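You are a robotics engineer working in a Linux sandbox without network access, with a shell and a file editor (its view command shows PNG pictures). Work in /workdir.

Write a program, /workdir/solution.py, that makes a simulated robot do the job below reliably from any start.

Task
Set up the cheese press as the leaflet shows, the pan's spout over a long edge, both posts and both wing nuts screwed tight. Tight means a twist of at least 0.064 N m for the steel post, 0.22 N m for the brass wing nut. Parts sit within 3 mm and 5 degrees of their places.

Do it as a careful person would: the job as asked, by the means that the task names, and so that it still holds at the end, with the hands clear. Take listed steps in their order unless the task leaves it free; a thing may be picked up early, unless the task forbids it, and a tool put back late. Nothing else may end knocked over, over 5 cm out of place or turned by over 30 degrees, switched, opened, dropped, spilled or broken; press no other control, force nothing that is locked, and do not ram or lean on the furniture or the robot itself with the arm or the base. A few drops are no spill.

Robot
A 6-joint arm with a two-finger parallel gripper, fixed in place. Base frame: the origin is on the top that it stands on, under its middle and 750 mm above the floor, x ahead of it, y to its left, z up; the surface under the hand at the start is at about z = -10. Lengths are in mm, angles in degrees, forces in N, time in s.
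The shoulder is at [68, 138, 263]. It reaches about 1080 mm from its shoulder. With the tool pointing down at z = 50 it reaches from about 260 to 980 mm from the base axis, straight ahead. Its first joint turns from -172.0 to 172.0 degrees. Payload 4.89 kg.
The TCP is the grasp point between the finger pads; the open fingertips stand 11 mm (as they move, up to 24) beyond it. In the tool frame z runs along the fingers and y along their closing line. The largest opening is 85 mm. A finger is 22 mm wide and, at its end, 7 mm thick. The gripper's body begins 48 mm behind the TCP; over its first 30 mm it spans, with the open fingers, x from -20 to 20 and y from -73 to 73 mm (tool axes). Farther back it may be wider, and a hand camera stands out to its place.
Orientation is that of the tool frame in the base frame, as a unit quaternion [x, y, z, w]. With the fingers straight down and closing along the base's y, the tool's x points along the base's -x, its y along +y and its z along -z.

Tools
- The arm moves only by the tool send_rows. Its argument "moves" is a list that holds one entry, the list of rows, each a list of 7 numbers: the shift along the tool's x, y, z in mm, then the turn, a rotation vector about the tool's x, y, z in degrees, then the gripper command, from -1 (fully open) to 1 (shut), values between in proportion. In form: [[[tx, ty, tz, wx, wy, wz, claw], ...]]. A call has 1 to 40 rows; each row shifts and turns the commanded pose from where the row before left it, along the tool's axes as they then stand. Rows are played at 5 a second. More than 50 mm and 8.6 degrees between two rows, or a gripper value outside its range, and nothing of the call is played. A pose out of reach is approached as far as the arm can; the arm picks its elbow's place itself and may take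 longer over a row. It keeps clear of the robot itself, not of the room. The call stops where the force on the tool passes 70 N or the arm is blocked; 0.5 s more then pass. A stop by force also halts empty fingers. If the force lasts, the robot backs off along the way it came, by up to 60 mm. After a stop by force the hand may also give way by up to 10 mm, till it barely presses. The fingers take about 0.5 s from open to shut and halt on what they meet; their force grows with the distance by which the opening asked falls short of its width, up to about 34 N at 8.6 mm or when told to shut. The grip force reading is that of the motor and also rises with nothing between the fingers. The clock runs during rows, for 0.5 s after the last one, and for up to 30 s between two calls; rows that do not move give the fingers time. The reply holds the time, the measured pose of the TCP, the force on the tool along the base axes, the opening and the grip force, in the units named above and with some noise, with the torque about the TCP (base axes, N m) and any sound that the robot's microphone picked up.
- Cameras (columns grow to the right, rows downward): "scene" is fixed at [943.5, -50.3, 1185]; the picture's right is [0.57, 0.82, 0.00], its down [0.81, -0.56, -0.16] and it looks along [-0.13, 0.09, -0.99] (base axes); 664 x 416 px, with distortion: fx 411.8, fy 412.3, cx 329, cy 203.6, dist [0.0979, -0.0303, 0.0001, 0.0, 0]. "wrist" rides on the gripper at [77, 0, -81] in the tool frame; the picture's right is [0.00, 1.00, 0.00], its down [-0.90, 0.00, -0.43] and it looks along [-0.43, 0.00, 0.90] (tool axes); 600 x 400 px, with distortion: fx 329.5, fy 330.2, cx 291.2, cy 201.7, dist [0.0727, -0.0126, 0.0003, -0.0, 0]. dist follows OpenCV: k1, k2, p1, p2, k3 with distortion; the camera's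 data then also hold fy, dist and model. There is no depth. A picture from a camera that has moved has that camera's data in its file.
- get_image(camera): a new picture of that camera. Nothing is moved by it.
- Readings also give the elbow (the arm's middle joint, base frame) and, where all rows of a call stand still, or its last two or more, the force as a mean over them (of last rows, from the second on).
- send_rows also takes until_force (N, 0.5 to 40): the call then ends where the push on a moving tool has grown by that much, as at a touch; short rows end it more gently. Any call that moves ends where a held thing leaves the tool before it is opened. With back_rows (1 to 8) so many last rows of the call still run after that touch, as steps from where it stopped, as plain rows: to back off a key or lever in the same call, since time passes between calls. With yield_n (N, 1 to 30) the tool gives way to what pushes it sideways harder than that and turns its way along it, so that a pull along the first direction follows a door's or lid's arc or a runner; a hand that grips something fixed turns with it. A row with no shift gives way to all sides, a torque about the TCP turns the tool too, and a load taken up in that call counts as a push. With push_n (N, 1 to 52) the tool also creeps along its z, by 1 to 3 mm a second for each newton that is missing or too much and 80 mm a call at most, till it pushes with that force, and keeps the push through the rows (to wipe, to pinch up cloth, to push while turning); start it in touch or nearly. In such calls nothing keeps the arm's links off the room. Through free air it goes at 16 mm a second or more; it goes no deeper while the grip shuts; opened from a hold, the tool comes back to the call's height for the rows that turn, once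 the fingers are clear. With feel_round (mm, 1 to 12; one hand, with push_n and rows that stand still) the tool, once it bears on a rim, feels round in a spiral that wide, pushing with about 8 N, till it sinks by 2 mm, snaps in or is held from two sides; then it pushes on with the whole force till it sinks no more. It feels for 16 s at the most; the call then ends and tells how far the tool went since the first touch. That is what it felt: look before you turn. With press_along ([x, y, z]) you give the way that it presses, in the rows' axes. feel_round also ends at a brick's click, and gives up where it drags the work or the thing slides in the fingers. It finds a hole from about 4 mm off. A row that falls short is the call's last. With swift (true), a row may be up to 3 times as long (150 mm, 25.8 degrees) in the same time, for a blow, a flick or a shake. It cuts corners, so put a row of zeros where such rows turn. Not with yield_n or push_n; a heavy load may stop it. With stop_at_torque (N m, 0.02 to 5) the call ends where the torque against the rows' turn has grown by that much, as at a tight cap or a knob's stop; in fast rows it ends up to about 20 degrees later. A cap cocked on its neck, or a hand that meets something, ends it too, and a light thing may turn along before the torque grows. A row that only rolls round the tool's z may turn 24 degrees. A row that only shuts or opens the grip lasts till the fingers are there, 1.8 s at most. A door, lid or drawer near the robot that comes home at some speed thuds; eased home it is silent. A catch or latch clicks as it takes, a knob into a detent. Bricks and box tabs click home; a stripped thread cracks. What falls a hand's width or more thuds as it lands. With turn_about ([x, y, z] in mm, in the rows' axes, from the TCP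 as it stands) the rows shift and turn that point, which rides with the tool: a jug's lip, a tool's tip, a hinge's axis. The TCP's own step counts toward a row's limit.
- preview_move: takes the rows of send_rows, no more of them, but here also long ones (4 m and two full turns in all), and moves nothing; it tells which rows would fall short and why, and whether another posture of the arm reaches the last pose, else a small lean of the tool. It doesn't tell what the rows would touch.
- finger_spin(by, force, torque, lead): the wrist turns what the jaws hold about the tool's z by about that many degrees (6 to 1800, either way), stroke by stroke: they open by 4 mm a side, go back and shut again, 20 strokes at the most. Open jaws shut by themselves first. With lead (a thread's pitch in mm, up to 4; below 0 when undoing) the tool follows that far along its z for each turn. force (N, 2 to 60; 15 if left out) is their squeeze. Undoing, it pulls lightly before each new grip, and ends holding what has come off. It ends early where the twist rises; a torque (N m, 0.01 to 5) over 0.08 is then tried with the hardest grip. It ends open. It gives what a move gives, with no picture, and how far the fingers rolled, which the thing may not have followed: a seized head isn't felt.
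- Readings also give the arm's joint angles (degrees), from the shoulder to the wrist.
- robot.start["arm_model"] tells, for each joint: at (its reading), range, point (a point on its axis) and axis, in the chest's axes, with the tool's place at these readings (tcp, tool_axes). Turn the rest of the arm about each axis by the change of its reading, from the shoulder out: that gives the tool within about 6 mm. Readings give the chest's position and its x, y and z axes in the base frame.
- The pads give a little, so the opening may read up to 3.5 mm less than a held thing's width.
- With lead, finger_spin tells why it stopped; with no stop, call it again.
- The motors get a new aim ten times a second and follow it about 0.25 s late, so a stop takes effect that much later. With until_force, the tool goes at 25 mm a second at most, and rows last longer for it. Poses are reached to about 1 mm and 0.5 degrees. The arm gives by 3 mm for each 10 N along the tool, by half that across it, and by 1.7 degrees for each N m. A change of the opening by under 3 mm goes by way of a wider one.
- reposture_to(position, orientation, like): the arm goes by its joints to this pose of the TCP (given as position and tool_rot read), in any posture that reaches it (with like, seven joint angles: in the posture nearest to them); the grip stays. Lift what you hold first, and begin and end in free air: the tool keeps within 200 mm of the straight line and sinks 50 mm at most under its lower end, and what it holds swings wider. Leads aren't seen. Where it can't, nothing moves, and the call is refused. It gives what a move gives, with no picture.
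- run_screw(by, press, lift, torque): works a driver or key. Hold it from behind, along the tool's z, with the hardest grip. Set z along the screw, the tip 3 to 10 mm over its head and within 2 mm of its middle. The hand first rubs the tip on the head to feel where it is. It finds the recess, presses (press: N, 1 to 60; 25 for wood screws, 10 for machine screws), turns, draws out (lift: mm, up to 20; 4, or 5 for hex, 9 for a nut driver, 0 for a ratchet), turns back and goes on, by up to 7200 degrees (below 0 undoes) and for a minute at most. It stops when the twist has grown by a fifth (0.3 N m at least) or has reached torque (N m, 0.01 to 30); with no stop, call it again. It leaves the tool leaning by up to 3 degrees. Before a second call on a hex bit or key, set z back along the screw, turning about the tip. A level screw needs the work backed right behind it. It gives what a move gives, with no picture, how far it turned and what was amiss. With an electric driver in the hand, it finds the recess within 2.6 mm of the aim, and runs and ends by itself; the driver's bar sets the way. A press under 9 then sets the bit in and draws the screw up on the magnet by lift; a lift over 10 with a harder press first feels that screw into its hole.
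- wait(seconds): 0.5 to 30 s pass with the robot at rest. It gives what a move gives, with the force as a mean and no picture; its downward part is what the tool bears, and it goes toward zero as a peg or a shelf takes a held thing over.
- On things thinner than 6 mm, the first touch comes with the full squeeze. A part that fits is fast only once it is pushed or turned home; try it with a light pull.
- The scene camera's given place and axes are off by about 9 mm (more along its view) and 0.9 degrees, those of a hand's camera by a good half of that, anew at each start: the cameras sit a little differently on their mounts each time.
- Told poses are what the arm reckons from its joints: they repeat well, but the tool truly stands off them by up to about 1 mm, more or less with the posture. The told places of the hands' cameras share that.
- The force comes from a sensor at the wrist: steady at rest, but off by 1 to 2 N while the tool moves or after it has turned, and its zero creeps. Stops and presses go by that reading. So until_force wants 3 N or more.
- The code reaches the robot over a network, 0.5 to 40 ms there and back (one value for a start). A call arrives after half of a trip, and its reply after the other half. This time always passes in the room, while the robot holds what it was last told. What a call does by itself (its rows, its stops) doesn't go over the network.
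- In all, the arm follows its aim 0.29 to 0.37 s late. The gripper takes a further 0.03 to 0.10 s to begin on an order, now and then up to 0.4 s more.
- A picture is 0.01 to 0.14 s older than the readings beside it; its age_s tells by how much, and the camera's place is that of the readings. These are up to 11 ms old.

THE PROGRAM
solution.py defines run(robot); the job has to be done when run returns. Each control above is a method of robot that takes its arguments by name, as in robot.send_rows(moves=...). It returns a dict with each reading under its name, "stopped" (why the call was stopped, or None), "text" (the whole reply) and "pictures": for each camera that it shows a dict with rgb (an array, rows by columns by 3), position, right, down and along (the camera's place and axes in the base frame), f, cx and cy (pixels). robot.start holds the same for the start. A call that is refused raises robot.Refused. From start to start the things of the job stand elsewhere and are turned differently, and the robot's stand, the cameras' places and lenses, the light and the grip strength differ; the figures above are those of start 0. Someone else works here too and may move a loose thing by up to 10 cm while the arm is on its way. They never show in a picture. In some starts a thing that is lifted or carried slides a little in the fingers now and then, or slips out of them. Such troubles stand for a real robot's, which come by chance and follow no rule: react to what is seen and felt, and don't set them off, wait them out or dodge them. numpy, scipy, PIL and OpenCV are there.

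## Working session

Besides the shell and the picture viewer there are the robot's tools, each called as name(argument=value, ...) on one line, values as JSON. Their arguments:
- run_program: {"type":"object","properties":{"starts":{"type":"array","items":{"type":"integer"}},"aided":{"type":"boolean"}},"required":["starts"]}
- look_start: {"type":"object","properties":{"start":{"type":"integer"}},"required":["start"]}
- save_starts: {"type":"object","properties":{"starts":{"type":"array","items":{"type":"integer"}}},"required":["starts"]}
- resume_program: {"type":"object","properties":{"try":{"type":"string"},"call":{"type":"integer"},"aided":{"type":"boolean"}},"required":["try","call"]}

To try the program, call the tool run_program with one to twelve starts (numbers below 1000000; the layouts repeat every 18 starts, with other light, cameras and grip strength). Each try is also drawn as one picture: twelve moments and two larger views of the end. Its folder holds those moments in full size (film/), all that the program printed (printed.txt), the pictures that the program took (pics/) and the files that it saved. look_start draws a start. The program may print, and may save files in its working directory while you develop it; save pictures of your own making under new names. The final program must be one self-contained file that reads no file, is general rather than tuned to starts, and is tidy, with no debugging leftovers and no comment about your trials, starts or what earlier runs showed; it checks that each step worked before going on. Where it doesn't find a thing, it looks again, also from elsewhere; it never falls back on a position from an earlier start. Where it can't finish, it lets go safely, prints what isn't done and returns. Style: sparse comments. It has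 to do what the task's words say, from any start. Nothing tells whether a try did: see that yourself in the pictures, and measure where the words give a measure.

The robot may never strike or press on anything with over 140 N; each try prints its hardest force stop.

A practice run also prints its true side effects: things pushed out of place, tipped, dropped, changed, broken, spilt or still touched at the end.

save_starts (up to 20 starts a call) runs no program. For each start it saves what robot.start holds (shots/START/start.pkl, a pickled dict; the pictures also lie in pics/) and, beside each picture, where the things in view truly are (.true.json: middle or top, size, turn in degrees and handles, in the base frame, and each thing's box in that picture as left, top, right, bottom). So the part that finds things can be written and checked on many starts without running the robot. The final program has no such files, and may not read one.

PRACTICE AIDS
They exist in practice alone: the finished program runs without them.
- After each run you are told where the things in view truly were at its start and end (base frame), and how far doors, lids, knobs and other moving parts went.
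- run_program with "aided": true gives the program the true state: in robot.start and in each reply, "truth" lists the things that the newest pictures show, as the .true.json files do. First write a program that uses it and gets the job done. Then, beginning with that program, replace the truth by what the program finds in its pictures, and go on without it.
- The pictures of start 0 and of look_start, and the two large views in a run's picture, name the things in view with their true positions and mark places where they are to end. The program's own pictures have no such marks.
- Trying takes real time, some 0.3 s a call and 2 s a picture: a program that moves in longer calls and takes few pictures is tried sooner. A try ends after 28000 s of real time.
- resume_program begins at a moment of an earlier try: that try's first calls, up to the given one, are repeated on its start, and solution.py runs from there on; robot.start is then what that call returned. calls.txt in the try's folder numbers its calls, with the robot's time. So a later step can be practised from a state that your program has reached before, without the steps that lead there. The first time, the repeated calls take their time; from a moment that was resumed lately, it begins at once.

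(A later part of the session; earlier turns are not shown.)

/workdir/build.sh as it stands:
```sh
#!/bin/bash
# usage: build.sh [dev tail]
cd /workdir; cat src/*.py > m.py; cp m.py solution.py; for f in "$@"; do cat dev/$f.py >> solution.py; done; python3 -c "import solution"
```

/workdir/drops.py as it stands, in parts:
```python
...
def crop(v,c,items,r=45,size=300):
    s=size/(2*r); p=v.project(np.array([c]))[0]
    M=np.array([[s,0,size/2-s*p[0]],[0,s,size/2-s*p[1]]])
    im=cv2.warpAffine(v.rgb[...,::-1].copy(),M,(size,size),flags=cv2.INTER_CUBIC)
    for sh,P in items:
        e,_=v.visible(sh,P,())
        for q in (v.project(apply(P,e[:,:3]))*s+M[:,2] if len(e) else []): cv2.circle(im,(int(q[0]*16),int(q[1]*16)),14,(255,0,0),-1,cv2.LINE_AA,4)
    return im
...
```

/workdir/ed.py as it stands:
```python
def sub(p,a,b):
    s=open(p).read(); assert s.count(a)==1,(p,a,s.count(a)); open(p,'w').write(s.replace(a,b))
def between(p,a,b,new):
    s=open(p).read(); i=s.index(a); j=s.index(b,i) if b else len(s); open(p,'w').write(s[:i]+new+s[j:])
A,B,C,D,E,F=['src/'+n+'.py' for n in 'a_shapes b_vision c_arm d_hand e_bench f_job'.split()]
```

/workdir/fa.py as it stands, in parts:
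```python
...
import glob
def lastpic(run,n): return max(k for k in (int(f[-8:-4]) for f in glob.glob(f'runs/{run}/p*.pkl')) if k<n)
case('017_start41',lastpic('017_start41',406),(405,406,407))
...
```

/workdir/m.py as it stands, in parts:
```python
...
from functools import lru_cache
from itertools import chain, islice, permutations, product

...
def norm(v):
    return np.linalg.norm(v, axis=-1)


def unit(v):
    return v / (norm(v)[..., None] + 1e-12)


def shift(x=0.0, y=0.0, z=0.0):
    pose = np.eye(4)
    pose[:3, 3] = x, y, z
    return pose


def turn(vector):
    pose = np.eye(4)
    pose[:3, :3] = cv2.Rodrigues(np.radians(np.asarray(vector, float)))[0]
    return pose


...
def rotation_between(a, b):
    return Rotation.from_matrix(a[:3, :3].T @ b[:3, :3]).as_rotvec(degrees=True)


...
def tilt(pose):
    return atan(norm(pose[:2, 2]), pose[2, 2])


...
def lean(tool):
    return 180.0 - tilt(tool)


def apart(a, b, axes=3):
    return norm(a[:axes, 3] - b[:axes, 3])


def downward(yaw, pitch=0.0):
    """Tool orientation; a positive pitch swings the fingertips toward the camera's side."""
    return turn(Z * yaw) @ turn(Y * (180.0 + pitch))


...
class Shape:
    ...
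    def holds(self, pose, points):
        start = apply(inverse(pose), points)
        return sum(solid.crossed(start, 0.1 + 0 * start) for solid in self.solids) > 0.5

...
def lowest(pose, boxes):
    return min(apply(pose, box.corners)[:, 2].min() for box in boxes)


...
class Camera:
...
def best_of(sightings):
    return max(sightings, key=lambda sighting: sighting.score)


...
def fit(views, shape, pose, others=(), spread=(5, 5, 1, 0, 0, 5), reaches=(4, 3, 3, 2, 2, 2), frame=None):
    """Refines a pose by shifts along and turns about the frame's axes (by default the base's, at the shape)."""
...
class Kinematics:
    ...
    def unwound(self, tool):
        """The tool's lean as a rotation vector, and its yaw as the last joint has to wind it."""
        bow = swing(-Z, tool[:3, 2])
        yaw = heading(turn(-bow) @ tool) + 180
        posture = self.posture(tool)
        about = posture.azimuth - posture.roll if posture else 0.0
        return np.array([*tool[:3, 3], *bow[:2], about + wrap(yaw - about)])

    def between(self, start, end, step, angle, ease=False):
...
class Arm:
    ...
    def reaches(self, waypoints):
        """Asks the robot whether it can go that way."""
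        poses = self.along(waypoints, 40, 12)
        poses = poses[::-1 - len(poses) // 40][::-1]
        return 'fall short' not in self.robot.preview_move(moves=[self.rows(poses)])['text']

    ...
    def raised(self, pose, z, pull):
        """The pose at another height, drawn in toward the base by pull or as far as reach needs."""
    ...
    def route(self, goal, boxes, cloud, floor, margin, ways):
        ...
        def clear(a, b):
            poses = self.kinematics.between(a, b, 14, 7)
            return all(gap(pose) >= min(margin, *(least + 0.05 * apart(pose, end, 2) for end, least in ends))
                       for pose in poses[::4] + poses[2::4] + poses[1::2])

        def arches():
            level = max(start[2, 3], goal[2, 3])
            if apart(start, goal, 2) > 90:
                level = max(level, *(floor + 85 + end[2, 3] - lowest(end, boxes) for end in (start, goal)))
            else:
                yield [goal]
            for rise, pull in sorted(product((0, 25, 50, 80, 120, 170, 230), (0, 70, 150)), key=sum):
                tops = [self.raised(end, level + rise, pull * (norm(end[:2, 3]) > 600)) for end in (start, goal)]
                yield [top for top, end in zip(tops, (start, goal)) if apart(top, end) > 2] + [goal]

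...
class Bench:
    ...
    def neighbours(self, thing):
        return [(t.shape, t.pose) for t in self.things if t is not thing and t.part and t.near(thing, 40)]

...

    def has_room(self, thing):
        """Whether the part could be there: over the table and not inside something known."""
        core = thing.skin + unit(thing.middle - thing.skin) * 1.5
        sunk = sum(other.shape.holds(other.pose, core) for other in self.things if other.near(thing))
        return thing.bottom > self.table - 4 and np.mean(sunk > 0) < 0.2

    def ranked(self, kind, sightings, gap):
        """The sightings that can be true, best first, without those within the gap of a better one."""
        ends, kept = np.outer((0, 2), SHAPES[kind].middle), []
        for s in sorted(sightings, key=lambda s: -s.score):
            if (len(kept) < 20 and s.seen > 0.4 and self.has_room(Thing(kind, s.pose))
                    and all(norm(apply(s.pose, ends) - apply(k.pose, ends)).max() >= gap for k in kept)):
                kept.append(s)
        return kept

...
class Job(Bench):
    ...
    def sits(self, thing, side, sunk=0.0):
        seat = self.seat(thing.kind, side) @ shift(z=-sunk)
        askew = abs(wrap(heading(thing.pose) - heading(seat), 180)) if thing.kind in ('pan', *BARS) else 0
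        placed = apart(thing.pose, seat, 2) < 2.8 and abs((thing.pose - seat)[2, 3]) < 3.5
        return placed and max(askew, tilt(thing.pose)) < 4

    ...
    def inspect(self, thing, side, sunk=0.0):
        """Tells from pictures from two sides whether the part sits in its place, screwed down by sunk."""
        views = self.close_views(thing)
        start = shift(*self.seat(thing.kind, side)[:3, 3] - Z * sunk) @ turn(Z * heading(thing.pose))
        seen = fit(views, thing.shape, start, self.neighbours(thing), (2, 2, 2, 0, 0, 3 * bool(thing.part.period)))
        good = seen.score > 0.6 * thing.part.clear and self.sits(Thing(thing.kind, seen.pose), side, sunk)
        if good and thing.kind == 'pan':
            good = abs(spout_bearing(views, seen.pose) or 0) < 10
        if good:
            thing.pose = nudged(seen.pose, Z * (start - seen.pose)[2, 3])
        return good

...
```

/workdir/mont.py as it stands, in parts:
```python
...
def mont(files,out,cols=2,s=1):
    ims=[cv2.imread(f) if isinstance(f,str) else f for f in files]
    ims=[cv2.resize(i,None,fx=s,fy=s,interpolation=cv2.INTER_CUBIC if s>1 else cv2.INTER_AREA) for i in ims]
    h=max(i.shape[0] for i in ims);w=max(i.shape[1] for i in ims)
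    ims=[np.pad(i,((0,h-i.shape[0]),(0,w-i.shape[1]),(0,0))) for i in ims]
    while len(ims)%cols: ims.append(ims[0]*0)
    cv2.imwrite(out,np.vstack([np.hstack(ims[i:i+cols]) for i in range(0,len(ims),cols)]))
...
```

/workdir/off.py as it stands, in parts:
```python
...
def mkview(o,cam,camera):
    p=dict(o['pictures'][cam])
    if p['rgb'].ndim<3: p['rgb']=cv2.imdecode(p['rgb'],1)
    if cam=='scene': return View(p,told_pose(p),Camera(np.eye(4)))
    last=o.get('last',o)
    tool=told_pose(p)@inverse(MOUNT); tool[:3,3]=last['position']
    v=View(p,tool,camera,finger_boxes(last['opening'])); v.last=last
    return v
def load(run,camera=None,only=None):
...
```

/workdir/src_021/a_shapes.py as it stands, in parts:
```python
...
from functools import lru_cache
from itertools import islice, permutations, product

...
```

```bash
cd /workdir && sed -n 625,745p runs/024_start88/log.txt | cut -c1-190 | grep -v 'lower\|polish\|enter' | head -90; awk 'NR>745 && NR<2760' runs/024_start88/log.txt | grep -v 'preview\|locate\|polish' | cut -c1-170 | head -50
```

```text
554 1180.7 grip<release<install [742.9 -139.4 163.8] F [-0.5 -0.03 0.46] tz -0.01 o 30.1 j6 -25.1 
555 1183.0 follow<withdraw<close_views [743.1 -138.5 249.7] F [0.5 0.0 -0.6] tz -0.01 o 30.1 j6 -25.0 
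556 1184.2 grip<close_views<inspect [743.1 -138.5 249.6] F [0.31 0.32 -0.76] tz -0.01 o 84.8 j6 -25.0 
558 1186.5 follow<go<look [739.3 -137.6 265.9] F [-0.1 0.1 0.1] tz 0.04 o 84.8 j6 7.6 
559 PIC wrist look<close_views<inspect
561 1190.1 follow<go<look [739.0 -142.1 266.1] F [0.4 -0.6 -1.6] tz -0.09 o 84.8 j6 -69.5 
562 PIC wrist look<close_views<inspect
  ## track_bed False 0.65/0.56 d [-0.4  0.2] 0.04 ERR [ 0.9  0.5 -0.1] yaw 0.3 tilt 0 cpu 372
  ## inspect spring 0.57/0.88 off [-1.3 -0.7  0.4] ERR [0.5 0.8 2.9] yaw 89.4 tilt 2 True  cpu 372
  ## choose spring 1 at [451.7 -36.3  37.6] lean 56 [-20.1  95.3  -4.7] in 39 w 20.2 c 47 cpu 372
563 1191.8 grip<pick<_dropping_pick [739.0 -142.1 266.2] F [0.66 -0.66 -1.6] tz -0.08 o 31.4 j6 -69.5 
565 1197.4 follow<go<pick [524.3 -50.8 80.3] F [1.4 -0.5 2.6] tz -0.01 o 30.7 j6 -4.6 
566 PIC wrist pick<_dropping_pick<install
  ## pinpoint spring 0.27/1.00 [451.7 -36.5  37.6] ERR [-160.3  -10.5   49.6] yaw 58.9 tilt 90 cpu 372
567 1200.1 probe<pick<_dropping_pick until_force=7 [484.7 -42.9 53.6] F [0.0 -0.5 -0.2] tz -0.06 o 30.7 j6 -4.5 
568 1201.3 probe<pick<_dropping_pick until_force=7 [480.9 -43.0 50.1] F [2.5 -0.4 3.2] tz -0.03 o 31.4 j6 -4.7 
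569 1202.3 grip<take<pick [479.5 -42.9 49.2] F [0.75 -0.06 0.77] tz -0.02 o 0.0 j6 -4.7 
  !! fitting the spring: the fingers did not close on it
570 1204.3 follow<withdraw<let_go [479.9 -43.1 112.9] F [-0.4 0.6 -0.5] tz 0.04 o 0.0 j6 -4.7 
572 1208.7 follow<go<look [757.0 -50.4 358.9] F [-1.1 0.8 -1.4] tz 0.03 o 0.0 j6 -0.2 
573 PIC wrist look<retry<assemble
  ## track_bed False 0.64/0.67 d [-0.2 -0.1] -0.00 ERR [ 0.9  0.5 -0.1] yaw 0.3 tilt 0 cpu 373
574 1210.0 grip<find_missing<install [757.0 -50.5 358.9] F [-1.24 0.97 -1.75] tz 0.02 o 85.1 j6 -0.2 
576 1213.8 follow<go<look [323.9 -121.3 330.8] F [-1.4 1.1 -3.2] tz -0.09 o 85.1 j6 -97.0 
577 PIC wrist look<views_around<seek
579 1217.5 follow<go<look [336.4 -267.3 256.1] F [-1.8 0.6 -3.4] tz -0.24 o 85.1 j6 -145.6 
580 PIC wrist look<views_around<seek
  ## locate spring views 2 0.39/1.00 t2 e189 T90; 0.38/1.00 t1 e137 T2; 0.37/1.00 t2 e90 T90; 0.37/1.00 t4 e241 T90 cpu 378
582 1228.0 follow<go<look [615.7 142.2 188.3] F [-0.4 -0.2 -3.3] tz -0.1 o 85.1 j6 -60.9 
583 PIC wrist look<views_around<examine
585 1231.7 follow<go<look [616.0 140.5 189.4] F [-2.5 0.9 -1.6] tz -0.02 o 85.1 j6 16.4 
586 PIC wrist look<views_around<examine
588 1235.3 follow<go<look [613.2 138.1 189.1] F [-2.3 3.0 -1.4] tz 0.12 o 85.1 j6 92.5 
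589 PIC wrist look<views_around<examine
  ## locate spring views 3 0.14/1.00 t7 e149 T90; 0.13/1.00 t1 e148 T90; 0.12/1.00 t6 e148 T90; 0.12/1.00 t1 e189 T90 cpu 379
591 1247.0 follow<go<look [610.7 -106.8 248.9] F [-2.3 3.8 -2.2] tz 0.13 o 85.1 j6 67.1 
592 PIC wrist look<views_around<examine
594 1250.8 follow<go<look [613.0 -105.3 249.1] F [-1.7 1.6 -2.4] tz -0.02 o 85.1 j6 -9.8 
595 PIC wrist look<views_around<examine
597 1254.3 follow<go<look [611.8 -101.5 249.2] F [-0.4 -0.2 -3.4] tz -0.11 o 85.1 j6 -86.4 
598 PIC wrist look<views_around<examine
  ## locate spring views 3 0.25/1.00 t6 e132 T2; 0.17/1.00 t1 e132 T2; 0.14/1.00 t2 e133 T2; 0.13/1.00 t2 e110 T2 cpu 388
600 1268.9 follow<go<look [650.4 -4.1 181.0] F [-1.4 -0.7 -3.8] tz -0.08 o 85.1 j6 -75.5 
601 PIC wrist look<views_around<examine
603 1272.5 follow<go<look [650.6 -6.9 181.7] F [-2.3 1.4 -3.4] tz -0.01 o 85.1 j6 1.2 
604 PIC wrist look<views_around<examine
606 1276.2 follow<go<look [648.7 -8.4 181.3] F [-3.3 2.2 -1.6] tz 0.13 o 85.1 j6 78.2 
607 PIC wrist look<views_around<examine
  ## locate spring views 3 0.22/0.98 t3 e97 T90; 0.19/1.00 t2 e118 T90; 0.19/1.00 t0 e39 T90; 0.15/1.00 t1 e118 T90 cpu 401
609 1290.7 follow<go<look [496.3 36.3 306.3] F [-2.8 3.1 -1.0] tz 0.13 o 85.1 j6 79.6 
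610 PIC wrist look<views_around<seek
612 1294.3 follow<go<look [424.1 -20.4 306.9] F [-1.4 1.7 -2.4] tz -0.02 o 85.1 j6 -10.3 
613 PIC wrist look<views_around<seek
  ## locate spring views 2 0.58/1.00 t91 e1 T90; 0.55/1.00 t92 e214 T90; 0.42/1.00 t3 e12 T90; 0.41/1.00 t2 e159 T90 cpu 416
615 1302.6 follow<go<look [614.9 -25.8 101.8] F [-2.0 0.6 -2.7] tz 0.01 o 85.1 j6 -1.8 
616 PIC wrist look<views_around<examine
618 1307.0 follow<go<look [610.7 -27.5 101.0] F [-2.4 2.6 -0.9] tz 0.14 o 85.1 j6 105.1 
619 PIC wrist look<views_around<examine
621 1314.4 follow<go<look [612.0 -22.0 101.3] F [-0.5 -1.3 -3.5] tz -0.17 o 85.1 j6 -123.2 
622 PIC wrist look<views_around<examine
  ## locate spring views 3 0.45/1.00 t88 e7 T90; 0.38/1.00 t93 e12 T90; 0.23/1.00 t89 e42 T90; 0.22/1.00 t89 e42 T90 cpu 418
  ## choose spring 1 at [606.9 -11.3   0.1] lean 14 [ -21.3  111.3 -131.6] in 74 w 20.2 c 81 cpu 427
623 1325.4 grip<pick<_dropping_pick [612.0 -22.0 101.3] F [-0.53 -1.54 -3.67] tz -0.14 o 30.7 j6 -123.1 
625 1327.0 follow<go<pick [615.8 -36.9 73.3] F [0.4 -0.3 -4.7] tz -0.11 o 30.7 j6 -132.8 
626 PIC wrist pick<_dropping_pick<install
  ## pinpoint spring 0.56/1.00 [607.  -10.8   0.1] ERR [-5.  15.2 12.1] yaw 0.4 tilt 90 cpu 427
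627 1329.7 probe<pick<_dropping_pick until_force=7 [611.6 -24.1 25.1] F [-0.5 -0.8 0.6] tz -0.04 o 30.7 j6 -131.7 
628 1330.7 probe<pick<_dropping_pick until_force=7 [611.5 -24.0 18.9] F [-0.3 -0.5 0.1] tz -0.01 o 30.7 j6 -131.8 
629 1331.7 grip<take<pick [611.6 -24.0 18.9] F [0.26 -0.14 0.41] tz 0.0 o 19.5 j6 -131.8 
630 1333.5 probe<lift<pick until_force=20 [611.2 -23.8 48.5] F [0.2 0.1 -0.3] tz -0.02 o 19.5 j6 -131.8 
632 1339.4 follow<go<place [727.4 67.7 244.6] F [0.9 -3.0 0.1] tz 0.18 o 19.5 j6 -141.7 
633 PIC wrist sight<place<install
  ## track_load spring 0.59/0.61 slid 0.66/0.61 d [ 0.5 -0.2  0.1] [-0. -0. -0.] ERR [-0.4  1.1  0.5] yaw -13.7 tilt 2 cpu 427
  ## track_bed False 0.58/0.17 d [-0.2 -0.3] -0.06 ERR [ 0.9  0.5 -0.1] yaw 0.3 tilt 0 cpu 427
634 1341.7 probe<place<install until_force=5 [726.3 65.9 223.6] F [1.2 0.4 -0.4] tz -0.19 o 19.5 j6 -141.8 
642 1356.9 grip<release<install [726.2 67.2 147.3] F [-0.03 0.32 0.34] tz -0.07 o 30.7 j6 -141.8 
643 1359.3 follow<withdraw<close_views [726.5 66.8 249.6] F [0.0 -0.2 -0.7] tz -0.02 o 30.7 j6 -141.7 
644 1360.6 grip<close_views<inspect [726.5 66.8 249.5] F [0.05 0.0 -1.09] tz -0.01 o 85.1 j6 -141.8 
  ## preview reaches<route<go would fall short: row 1, 2, 3, 4, 5, 6, 7, 8, 9, 10, 11, 12, 13, 14, 15, 16, 17, 18, 19 (row 1: the arm would meet the robot's body; short by 1.0 mm and 8.0 deg
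  ## preview reaches<route<go would fall short: row 2, 3, 4, 5, 6, 7, 8, 9, 10, 11, 12, 13, 14, 15, 16, 17, 18, 19, 20 (row 2: the arm would meet the robot's body; short by 1.0 mm and 8.0 de
  ## preview reaches<route<go would fall short: row 3, 4, 5, 6, 7, 8, 9, 10, 11, 12, 13, 14, 15, 16, 17, 18, 19, 20, 21, 22 (row 3: the arm would meet the robot's body; short by 1.0 mm and 8
  ## preview reaches<route<go would fall short: row 2, 3, 4, 5, 6, 7, 8, 9, 10, 11, 12, 13, 14, 15, 16, 17, 18, 19, 20, 21, 22, 23 (row 2: the arm would meet the robot's body; short by 13.0 
  ## preview reaches<route<go would fall short: row 2, 3, 4, 5, 6, 7, 8, 9, 10, 11, 12, 13, 14, 15, 16, 17, 18, 19, 20, 21, 22 (row 2: the arm would meet the robot's body; short by 3.0 mm an
  ## preview reaches<route<go would fall short: row 2, 3, 4, 5, 6, 7, 8, 9, 10, 11, 12, 13, 14, 15, 16, 17, 18, 19, 20, 21, 22, 23, 24 (row 2: the arm would meet the robot's body; short by 1
  ## preview reaches<route<go would fall short: row 3, 4, 5, 6, 7, 8, 9, 10, 11, 12, 13, 14, 15, 16, 17, 18, 19, 20, 21, 22, 23 (row 3: the arm would meet the robot's body; short by 3.0 mm a
  ## preview reaches<route<go would fall short: row 2, 3, 4, 5, 6, 7, 8, 9, 10, 11, 12, 13, 14, 15, 16, 17, 18, 19, 20, 21, 22, 23, 24 (row 2: the arm would meet the robot's body; short by 1
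  ## preview reaches<route<go would fall short: row 2, 3, 4, 5, 6, 7, 8, 9, 10, 11, 12, 13, 14, 15, 16, 17, 18, 19, 20, 21, 22, 23, 24, 25, 26 (row 2: the arm would meet the robot's body; sh
  ## preview reaches<route<go would fall short: row 2, 3, 4, 5, 6, 7, 8, 9, 10, 11, 12, 13, 14, 15, 16, 17, 18, 19, 20, 21, 22, 23, 24 (row 2: the arm would meet the robot's body; short by 7
  ## preview reaches<route<go would fall short: row 2, 3, 4, 5, 6, 7, 8, 9, 10, 11, 12, 13, 14, 15, 16, 17, 18, 19, 20, 21, 22, 23, 24, 25 (row 2: the arm would meet the robot's body; short 
  ## preview reaches<route<go would fall short: row 2, 3, 4, 5, 6, 7, 8, 9, 10, 11, 12, 13, 14, 15, 16, 17, 18, 19, 20, 21, 22, 23, 24, 25, 26, 27, 28, 29 (row 2: the arm would meet the robo
  ## inspect hook failed KeyError('fit')
  !! fitting the spring: there is no place to look from
2602 1434.3 follow<go<look [776.4 -452.5 275.2] F [-0.2 1.2 -1.0] tz -0.08 o 85.1 j6 -160.4 
2603 PIC wrist look<views_of<survey
  ## scan [] cpu 495
2605 1440.3 follow<go<look [640.8 217.8 339.2] F [0.6 0.3 -1.3] tz -0.1 o 85.1 j6 -106.7 
2606 PIC wrist look<views_of<survey
  ## scan [] cpu 496
2608 1444.4 follow<go<look [664.2 -281.8 340.3] F [-1.3 1.0 -2.0] tz -0.05 o 85.1 j6 -155.4 
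2609 PIC wrist look<views_of<survey
  ## scan [] cpu 496
2611 1447.4 follow<go<look [602.3 -33.4 339.4] F [-1.1 2.1 -1.7] tz -0.07 o 85.1 j6 -133.8 
2612 PIC wrist look<views_of<survey
  ## scan [] cpu 497
2614 1450.4 follow<go<look [881.8 -22.9 340.5] F [-0.3 1.5 -1.2] tz -0.08 o 85.1 j6 -128.4 
2615 PIC wrist look<views_of<survey
  ## scan [] cpu 497
2617 1455.1 follow<go<look [701.5 564.7 339.2] F [-0.2 1.3 -1.8] tz -0.11 o 85.1 j6 -114.1 
2618 PIC wrist look<views_of<survey
  ## scan [] cpu 498
2620 1462.8 follow<go<look [752.6 -623.6 332.0] F [0.2 1.1 -0.6] tz -0.08 o 85.1 j6 -154.9 
2621 PIC wrist look<views_of<survey
  ## scan [] cpu 498
2623 1469.7 follow<go<look [444.6 363.3 340.1] F [0.5 1.8 -1.4] tz -0.11 o 85.1 j6 -68.9 
2624 PIC wrist look<views_of<survey
  ## scan [] cpu 499
2626 1475.4 follow<go<look [473.8 -437.2 338.5] F [-0.5 2.1 -0.7] tz -0.07 o 85.1 j6 -163.4 
2627 PIC wrist look<views_of<survey
  ## scan [] cpu 499
2629 1480.8 follow<go<look [752.7 294.5 339.2] F [0.0 2.1 -1.1] tz -0.07 o 85.1 j6 -87.5 
2630 PIC wrist look<views_of<survey
  ## scan [] cpu 500
2632 1486.0 follow<go<look [777.1 -355.9 341.1] F [-0.1 2.4 -0.9] tz -0.11 o 85.1 j6 -138.7 
2633 PIC wrist look<views_of<survey
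  ## scan [] cpu 500
2635 1491.5 follow<go<look [678.9 372.4 338.4] F [-0.1 1.9 -1.9] tz -0.08 o 85.1 j6 -79.6 
2636 PIC wrist look<views_of<survey
  ## scan [] cpu 501
2638 1497.4 follow<go<look [782.2 -455.2 341.8] F [-1.1 2.4 -1.2] tz -0.03 o 85.1 j6 -144.9 
2639 PIC wrist look<views_of<survey
  ## scan [] cpu 502
2641 1503.0 follow<go<look [649.2 220.5 336.0] F [0.0 1.4 -1.3] tz -0.09 o 85.1 j6 -90.6 
2642 PIC wrist look<views_of<survey
  ## scan [] cpu 503
2644 1507.6 follow<go<look [667.7 -280.8 339.3] F [0.0 2.1 -1.9] tz -0.08 o 85.1 j6 -139.0 
2645 PIC wrist look<views_of<survey
  ## scan [] cpu 503
2647 1510.9 follow<go<look [606.6 -31.1 338.9] F [-0.3 1.0 -0.8] tz -0.06 o 85.1 j6 -117.0 
2648 PIC wrist look<views_of<survey
  ## scan ['spring [781.3 108.6 -10.1] ERR [  43.3   58.6 -142.'] cpu 504
```

```bash
cd /workdir && rm -rf src_024 && cp -r src src_024 && python3 - <<'E'
from ed import *
sub(F,"""        seen = fit(views, thing.shape, start, self.neighbours(thing), (2, 2, 2, 0, 0, 3 * bool(thing.part.period)))
""","""        spread, spins = (2, 2, 2, 0, 0, 3 * bool(thing.part.period)), range(-9, 10, 3) if thing.kind == 'pan' else [0]
        seen = best_of(fit(views, thing.shape, start @ turn(Z * spin), self.neighbours(thing), spread) for spin in spins)
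""")
sub(F,"return placed and max(askew, tilt(thing.pose)) < 4","return placed and askew < 3.5 and tilt(thing.pose) < 4")
between(E,"    def has_room(self, thing):","    def ranked(",'''    def has_room(self, thing):
        """Whether the part could be there: over the table, and neither inside nor the same as something known."""
        skin, near = thing.skin, [other for other in self.things if other.near(thing)]
        sunk = sum(other.shape.holds(other.pose, skin + unit(thing.middle - skin) * 1.5) for other in near)
        known = any(np.median(KDTree(other.skin).query(skin)[0]) < thing.shape.radius / 6
                    for other in near if other.kind == thing.kind)
        return thing.bottom > self.table - 4 and np.mean(sunk > 0) < 0.2 and not known

''')
between(D,"        def arches():",None,'''        def free(way):
            return all(clear(*leg) for leg in sorted(zip([start, *way], way), key=lambda leg: -apart(*leg)))

        def arches():
            level, pairs = max(start[2, 3], goal[2, 3]), [(start, goal)]
            if apart(start, goal, 2) > 90:
                level = max(level, *(floor + 85 + end[2, 3] - lowest(end, boxes) for end in (start, goal)))
            else:
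                yield [goal]
            if max(lean(start), lean(goal)) > 30:
                pairs.append([shift(*end[:3, 3]) @ downward(self.kinematics.unwound(end)[5]) for end in (start, goal)])
            for rise, pull in sorted(product((0, 25, 50, 80, 120, 170, 230), (0, 70, 150)), key=sum):
                for pair in pairs:
                    tops = [self.raised(end, level + rise, pull * (norm(end[:2, 3]) > 600)) for end in pair]
                    yield [top for top, end in zip(tops, (start, goal))
                           if apart(top, end) + norm(rotation_between(top, end)) > 2] + [goal]

        return next((way for group in (ways, arches()) for way in islice(filter(free, group), 8) if self.reaches(way)),
                    None)
''')
sub(A,"from itertools import chain, islice","from itertools import islice")
E
grep -n 'chain' src/*.py; ./build.sh; awk 'length>120' m.py; for r in 72 76 80 85; do ls runs/024_start$r | grep -v pkl | tr '\n' ' '; grep '!!' runs/024_start$r/log.txt | tail -5 | cut -c1-150; done; cat tr.py; cat sh.py
```

```text
        seen = best_of(fit(views, thing.shape, start @ turn(Z * spin), self.neighbours(thing), spread) for spin in spins)
calls.txt film film.png log.txt pics printed.txt solution.py   !! fitting the pusher: DROP at [-192.  135.   44.]
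  !! fitting the spring: DROP at [ 95. 135. 139.]
  !! fitting the yoke: DROP at [142. -81. 269.]
  !! Stopped: not found: yoke
  !! Not done: yoke, washer, washer, nut, nut, tightening the nuts cpu 1765
calls.txt film film.png log.txt pics printed.txt solution.py   !! fitting the yoke: DROP at [257. -63. 265.]
  !! fitting the washer: DROP at [435. -65.  62.]
  !! fitting the washer: it is not where it was
  !! Stopped: not found: washer
  !! Not done: washer, nut, nut, tightening the nuts cpu 708
calls.txt film film.png log.txt pics printed.txt solution.py   !! fitting the spring: there is no way to grip it
  !! fitting the spring: there is no way to grip it
  !! fitting the spring: it is not where it was
  !! Stopped: fitting the spring failed
  !! Not done: spring, yoke, washer, washer, nut, nut, tightening the nuts cpu 622
calls.txt film film.png log.txt pics printed.txt solution.py   !! fitting the pusher: it would not go in
  !! fitting the pusher: it would not go in
  !! fitting the pusher: it would not go in
  !! Stopped: fitting the pusher failed
  !! Not done: pusher, bar, spring, spring, yoke, washer, washer, nut, nut, tightening the nuts cpu 370
# tr.py RUN name [from to]: changes of the truth
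import sys,glob,pickle
last=None
a,b=(map(int,sys.argv[3:5]) if sys.argv[3:] else (0,99999))
for f in sorted(glob.glob(f'runs/{sys.argv[1]}/p*.pkl')):
    if not a<=int(f[-8:-4])<=b: continue
    T=[t for t in pickle.load(open(f,'rb')).get('truth',[]) if sys.argv[2] in t['name']]
    last=last or []
    for t in T:
        s=[*t['centre'],t['yaw'],t['tilt']]
        if not any(max(abs(x-y) for x,y in zip(s,o))<1.2 for o in last[-4:]):
            print(f[-8:-4],s); last.append(s)
# sh.py run n1 n2 ... : pictures with the job's beliefs (green), load (red)
from off import *
run='runs/'+sys.argv[1]; ns=[int(a) for a in sys.argv[2:] if a.isdigit()]
ims=[]
for n in ns:
    o=pickle.load(open(f'{run}/p{n:04d}.pkl','rb')); st=o['state']
    v=load(run,Camera(st['mount']),[n])[0]
    items=[(k,P) for k,P,f in st['things'] if k!=st['load'] and norm(P[:3,3]-v.eye)<900] if 'raw' not in sys.argv else []
    if st['load'] and 'raw' not in sys.argv: items.append((st['load'],v.carrier@st['held'],(0,0,255)))
    im=draw(v,items,2); cv2.putText(im,str(n),(10,40),0,1.2,(0,255,255),2); ims.append(im)
mont(ims,'v/a.png',min(len(ims),2 if len(ims)<5 else 3),0.5 if len(ims)<5 else 0.4)
```

```bash
cd /workdir && python3 - <<'E'
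from ed import *
sub(F,"""        spread, spins = (2, 2, 2, 0, 0, 3 * bool(thing.part.period)), range(-9, 10, 3) if thing.kind == 'pan' else [0]
        seen = best_of(fit(views, thing.shape, start @ turn(Z * spin), self.neighbours(thing), spread) for spin in spins)
""","""        others, spread = self.neighbours(thing), (2, 2, 2, 0, 0, 3 * bool(thing.part.period))
        seen = best_of(fit(views, thing.shape, start @ turn(Z * spin), others, spread)
                       for spin in (range(-9, 10, 3) if thing.kind == 'pan' else [0]))
""")
E
./build.sh; python3 tr.py 024_start72 yoke | tail -3;  python3 tr.py 024_start76 washer | tail -4; python3 tr.py 024_start80 spring | tail -4; python3 tr.py 024_start85 pusher | tail -12; cat off.py
cat > fc.py <<'E'
# closest pictures of a fallen thing
from ex import *
ims=[]
for a in sys.argv[1:]:
    run,name,lo=a.split(':'); c=[]
    for f in sorted(glob.glob(f'runs/{run}/p*.pkl')):
        n=int(f[-8:-4])
        if n<int(lo): continue
        o=pickle.load(open(f,'rb'))
        for t in o.get('truth',[]):
            if name in t['name'] and t['tilt']>40 and 'wrist' in o['pictures']:
                p=o['pictures']['wrist']; d=np.subtract(t['centre'],p['position'])
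                c.append((norm(d)*(1+3*(1-unit(d)@p['along'])),n,t['centre'],o['state']['mount'],o['stack']))
    c.sort(key=lambda x:x[0]); print(a,[(round(x[0]),x[1],x[4][-1]) for x in c[:12]])
    for _,n,ce,mo,_ in c[:3]:
        ims.append(crop(load('runs/'+run,Camera(mo),[n])[0],ce,[],130,400))
mont(ims,'v/a.png',3,1)
E
for r in 72 76 80 85; do grep -B1 '!!.*DROP' runs/024_start$r/log.txt | tail -2 | head -1 | cut -c1-40; done
```

```text
0002 [804.0, 230.0, 12.0, 90.0, 0]
0548 [773.0, 97.0, 10.0, 2.0, 61]
0569 [794.0, 388.0, 11.0, 90.0, 90]
0768 [748.0, -144.0, 233.0, 27.0, 0]
0776 [748.0, -143.0, 221.0, 27.0, 0]
0789 [748.0, -144.0, 178.0, 32.0, 0]
0521 [585.0, -4.0, 258.0, 153.0, 0]
0534 [585.0, -5.0, 157.0, 153.0, 1]
0551 [586.0, -5.0, 153.0, 153.0, 4]
0551 [565.0, 48.0, 35.0, -22.0, 90]
0002 [465.0, -218.0, 31.0, 40.0, 0]
0305 [418.0, 131.0, 23.0, -118.0, 180]
0332 [611.0, 110.0, 157.0, -162.0, 180]
0340 [611.0, 111.0, 146.0, -163.0, 180]
0762 [611.0, 112.0, 157.0, -162.0, 180]
0910 [611.0, 111.0, 145.0, -161.0, 180]
0945 [418.0, 133.0, 23.0, -117.0, 180]
1085 [416.0, 133.0, 23.0, -117.0, 180]
1112 [611.0, 110.0, 157.0, -161.0, 180]
import pickle, glob, time, sys, os
from m import *
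from mont import mont
np.set_printoptions(precision=2, suppress=True, linewidth=200)
NAMES = {'marble press bed': 'bed', 'drip pan': 'pan', 'cheese mold': 'mold', 'follower disc': 'follower', 'pusher block': 'pusher',
         'maple press bar': 'bar', 'coil spring': 'spring', 'walnut yoke': 'yoke', 'brass washer': 'washer', 'steel post': 'post',
         'brass wing nut': 'nut', 'cheese press leaflet': 'leaflet'}
def truth(lst):
    out=[]
    for t in lst:
        k=NAMES.get(t['name'])
        if not k: continue
        P=shift(*t['centre'][:2],t['foot_top_z'][0])@turn(Z*t.get('yaw',0))
        if k=='pan': P=P@shift(0,11.5,0)
        out.append((k,P))
    return out
def mkview(o,cam,camera):
    p=dict(o['pictures'][cam])
    if p['rgb'].ndim<3: p['rgb']=cv2.imdecode(p['rgb'],1)
    if cam=='scene': return View(p,told_pose(p),Camera(np.eye(4)))
    last=o.get('last',o)
    tool=told_pose(p)@inverse(MOUNT); tool[:3,3]=last['position']
    v=View(p,tool,camera,finger_boxes(last['opening'])); v.last=last
    return v
def load(run,camera=None,only=None):
    camera=camera or Camera(MOUNT); out=[]
    for f in sorted(glob.glob(run+'/p*.pkl'),key=lambda f:int(f.split('/p')[-1][:-4])):
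        n=int(f.split('/p')[-1][:-4])
        if only is not None and n not in only: continue
        o=pickle.load(open(f,'rb'))
        for cam in o['pictures']:
            v=mkview(o,cam,camera); v.cam=cam; v.n=n; v.truth=truth(o.get('truth',[])); v.o=o; out.append(v)
    return out
def draw(v,items,s=2,others=()):
    im=cv2.resize(v.rgb[...,::-1],None,fx=s,fy=s,interpolation=cv2.INTER_CUBIC)
    for it in items:
        k,P=it[:2]; col=it[2] if len(it)>2 else (0,255,0)
        sh=SHAPES[k] if isinstance(k,str) else k
        e,_=v.visible(sh,P,others)
        if not len(e): continue
        for p in v.project(apply(P,e[:,:3])):
            cv2.circle(im,(int(((p[0]+.5)*s-.5)*16),int(((p[1]+.5)*s-.5)*16)),12,col,-1,cv2.LINE_AA,4)
    return im
def err(P,T,period=360): return np.array([*(P[:3,3]-T[:3,3]),wrap(heading(P)-heading(T),period)])
543 1057.8 follow<go<place [747.1 75.8 2
564 1071.0 follow<go<place [759.3 336.5 
547 1190.1 follow<go<place [516.0 42.8 1
301 656.3 follow<go<place [509.8 209.1 1
```

```bash
cd /workdir && python3 fc.py 024_start72:yoke:545 024_start76:washer:566 024_start80:spring:549 024_start85:pusher:303; python3 tr.py 024_start76 washer 560 2000 | head
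```

```text
024_start72:yoke:545 [(321, 576, 'examine'), (322, 579, 'examine'), (324, 825, 'examine'), (325, 822, 'examine'), (325, 819, 'examine'), (327, 582, 'examine'), (369, 834, 'examine'), (369, 831, 'examine'), (370, 828, 'examine'), (374, 1062, 'examine'), (374, 1065, 'examine'), (375, 1059, 'examine')]
024_start76:washer:566 [(166, 579, 'examine'), (171, 633, 'examine'), (171, 630, 'examine'), (171, 636, 'examine'), (179, 1062, 'examine'), (179, 1065, 'examine'), (181, 1068, 'examine'), (187, 833, 'examine'), (187, 827, 'examine'), (188, 830, 'examine'), (190, 603, 'examine'), (191, 600, 'examine')]
024_start80:spring:549 [(194, 720, 'examine'), (194, 616, 'examine'), (195, 714, 'examine'), (195, 613, 'examine'), (196, 717, 'examine'), (196, 641, 'examine'), (196, 644, 'examine'), (197, 684, 'examine'), (199, 735, 'examine'), (199, 597, 'examine'), (200, 678, 'examine'), (200, 594, 'examine')]
024_start85:pusher:303 [(135, 840, 'install'), (136, 866, 'install'), (136, 1042, 'install'), (136, 1146, 'install'), (136, 1112, 'install'), (136, 1076, 'install'), (136, 1050, 'install'), (136, 1120, 'install'), (136, 832, 'install'), (136, 796, 'install'), (136, 770, 'install'), (136, 1006, 'install')]
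0569 [866.0, 393.0, 8.0, 90.0, 0]
0569 [794.0, 388.0, 11.0, 90.0, 90]
0768 [748.0, -144.0, 233.0, 27.0, 0]
0776 [748.0, -143.0, 221.0, 27.0, 0]
0789 [748.0, -144.0, 178.0, 32.0, 0]
```

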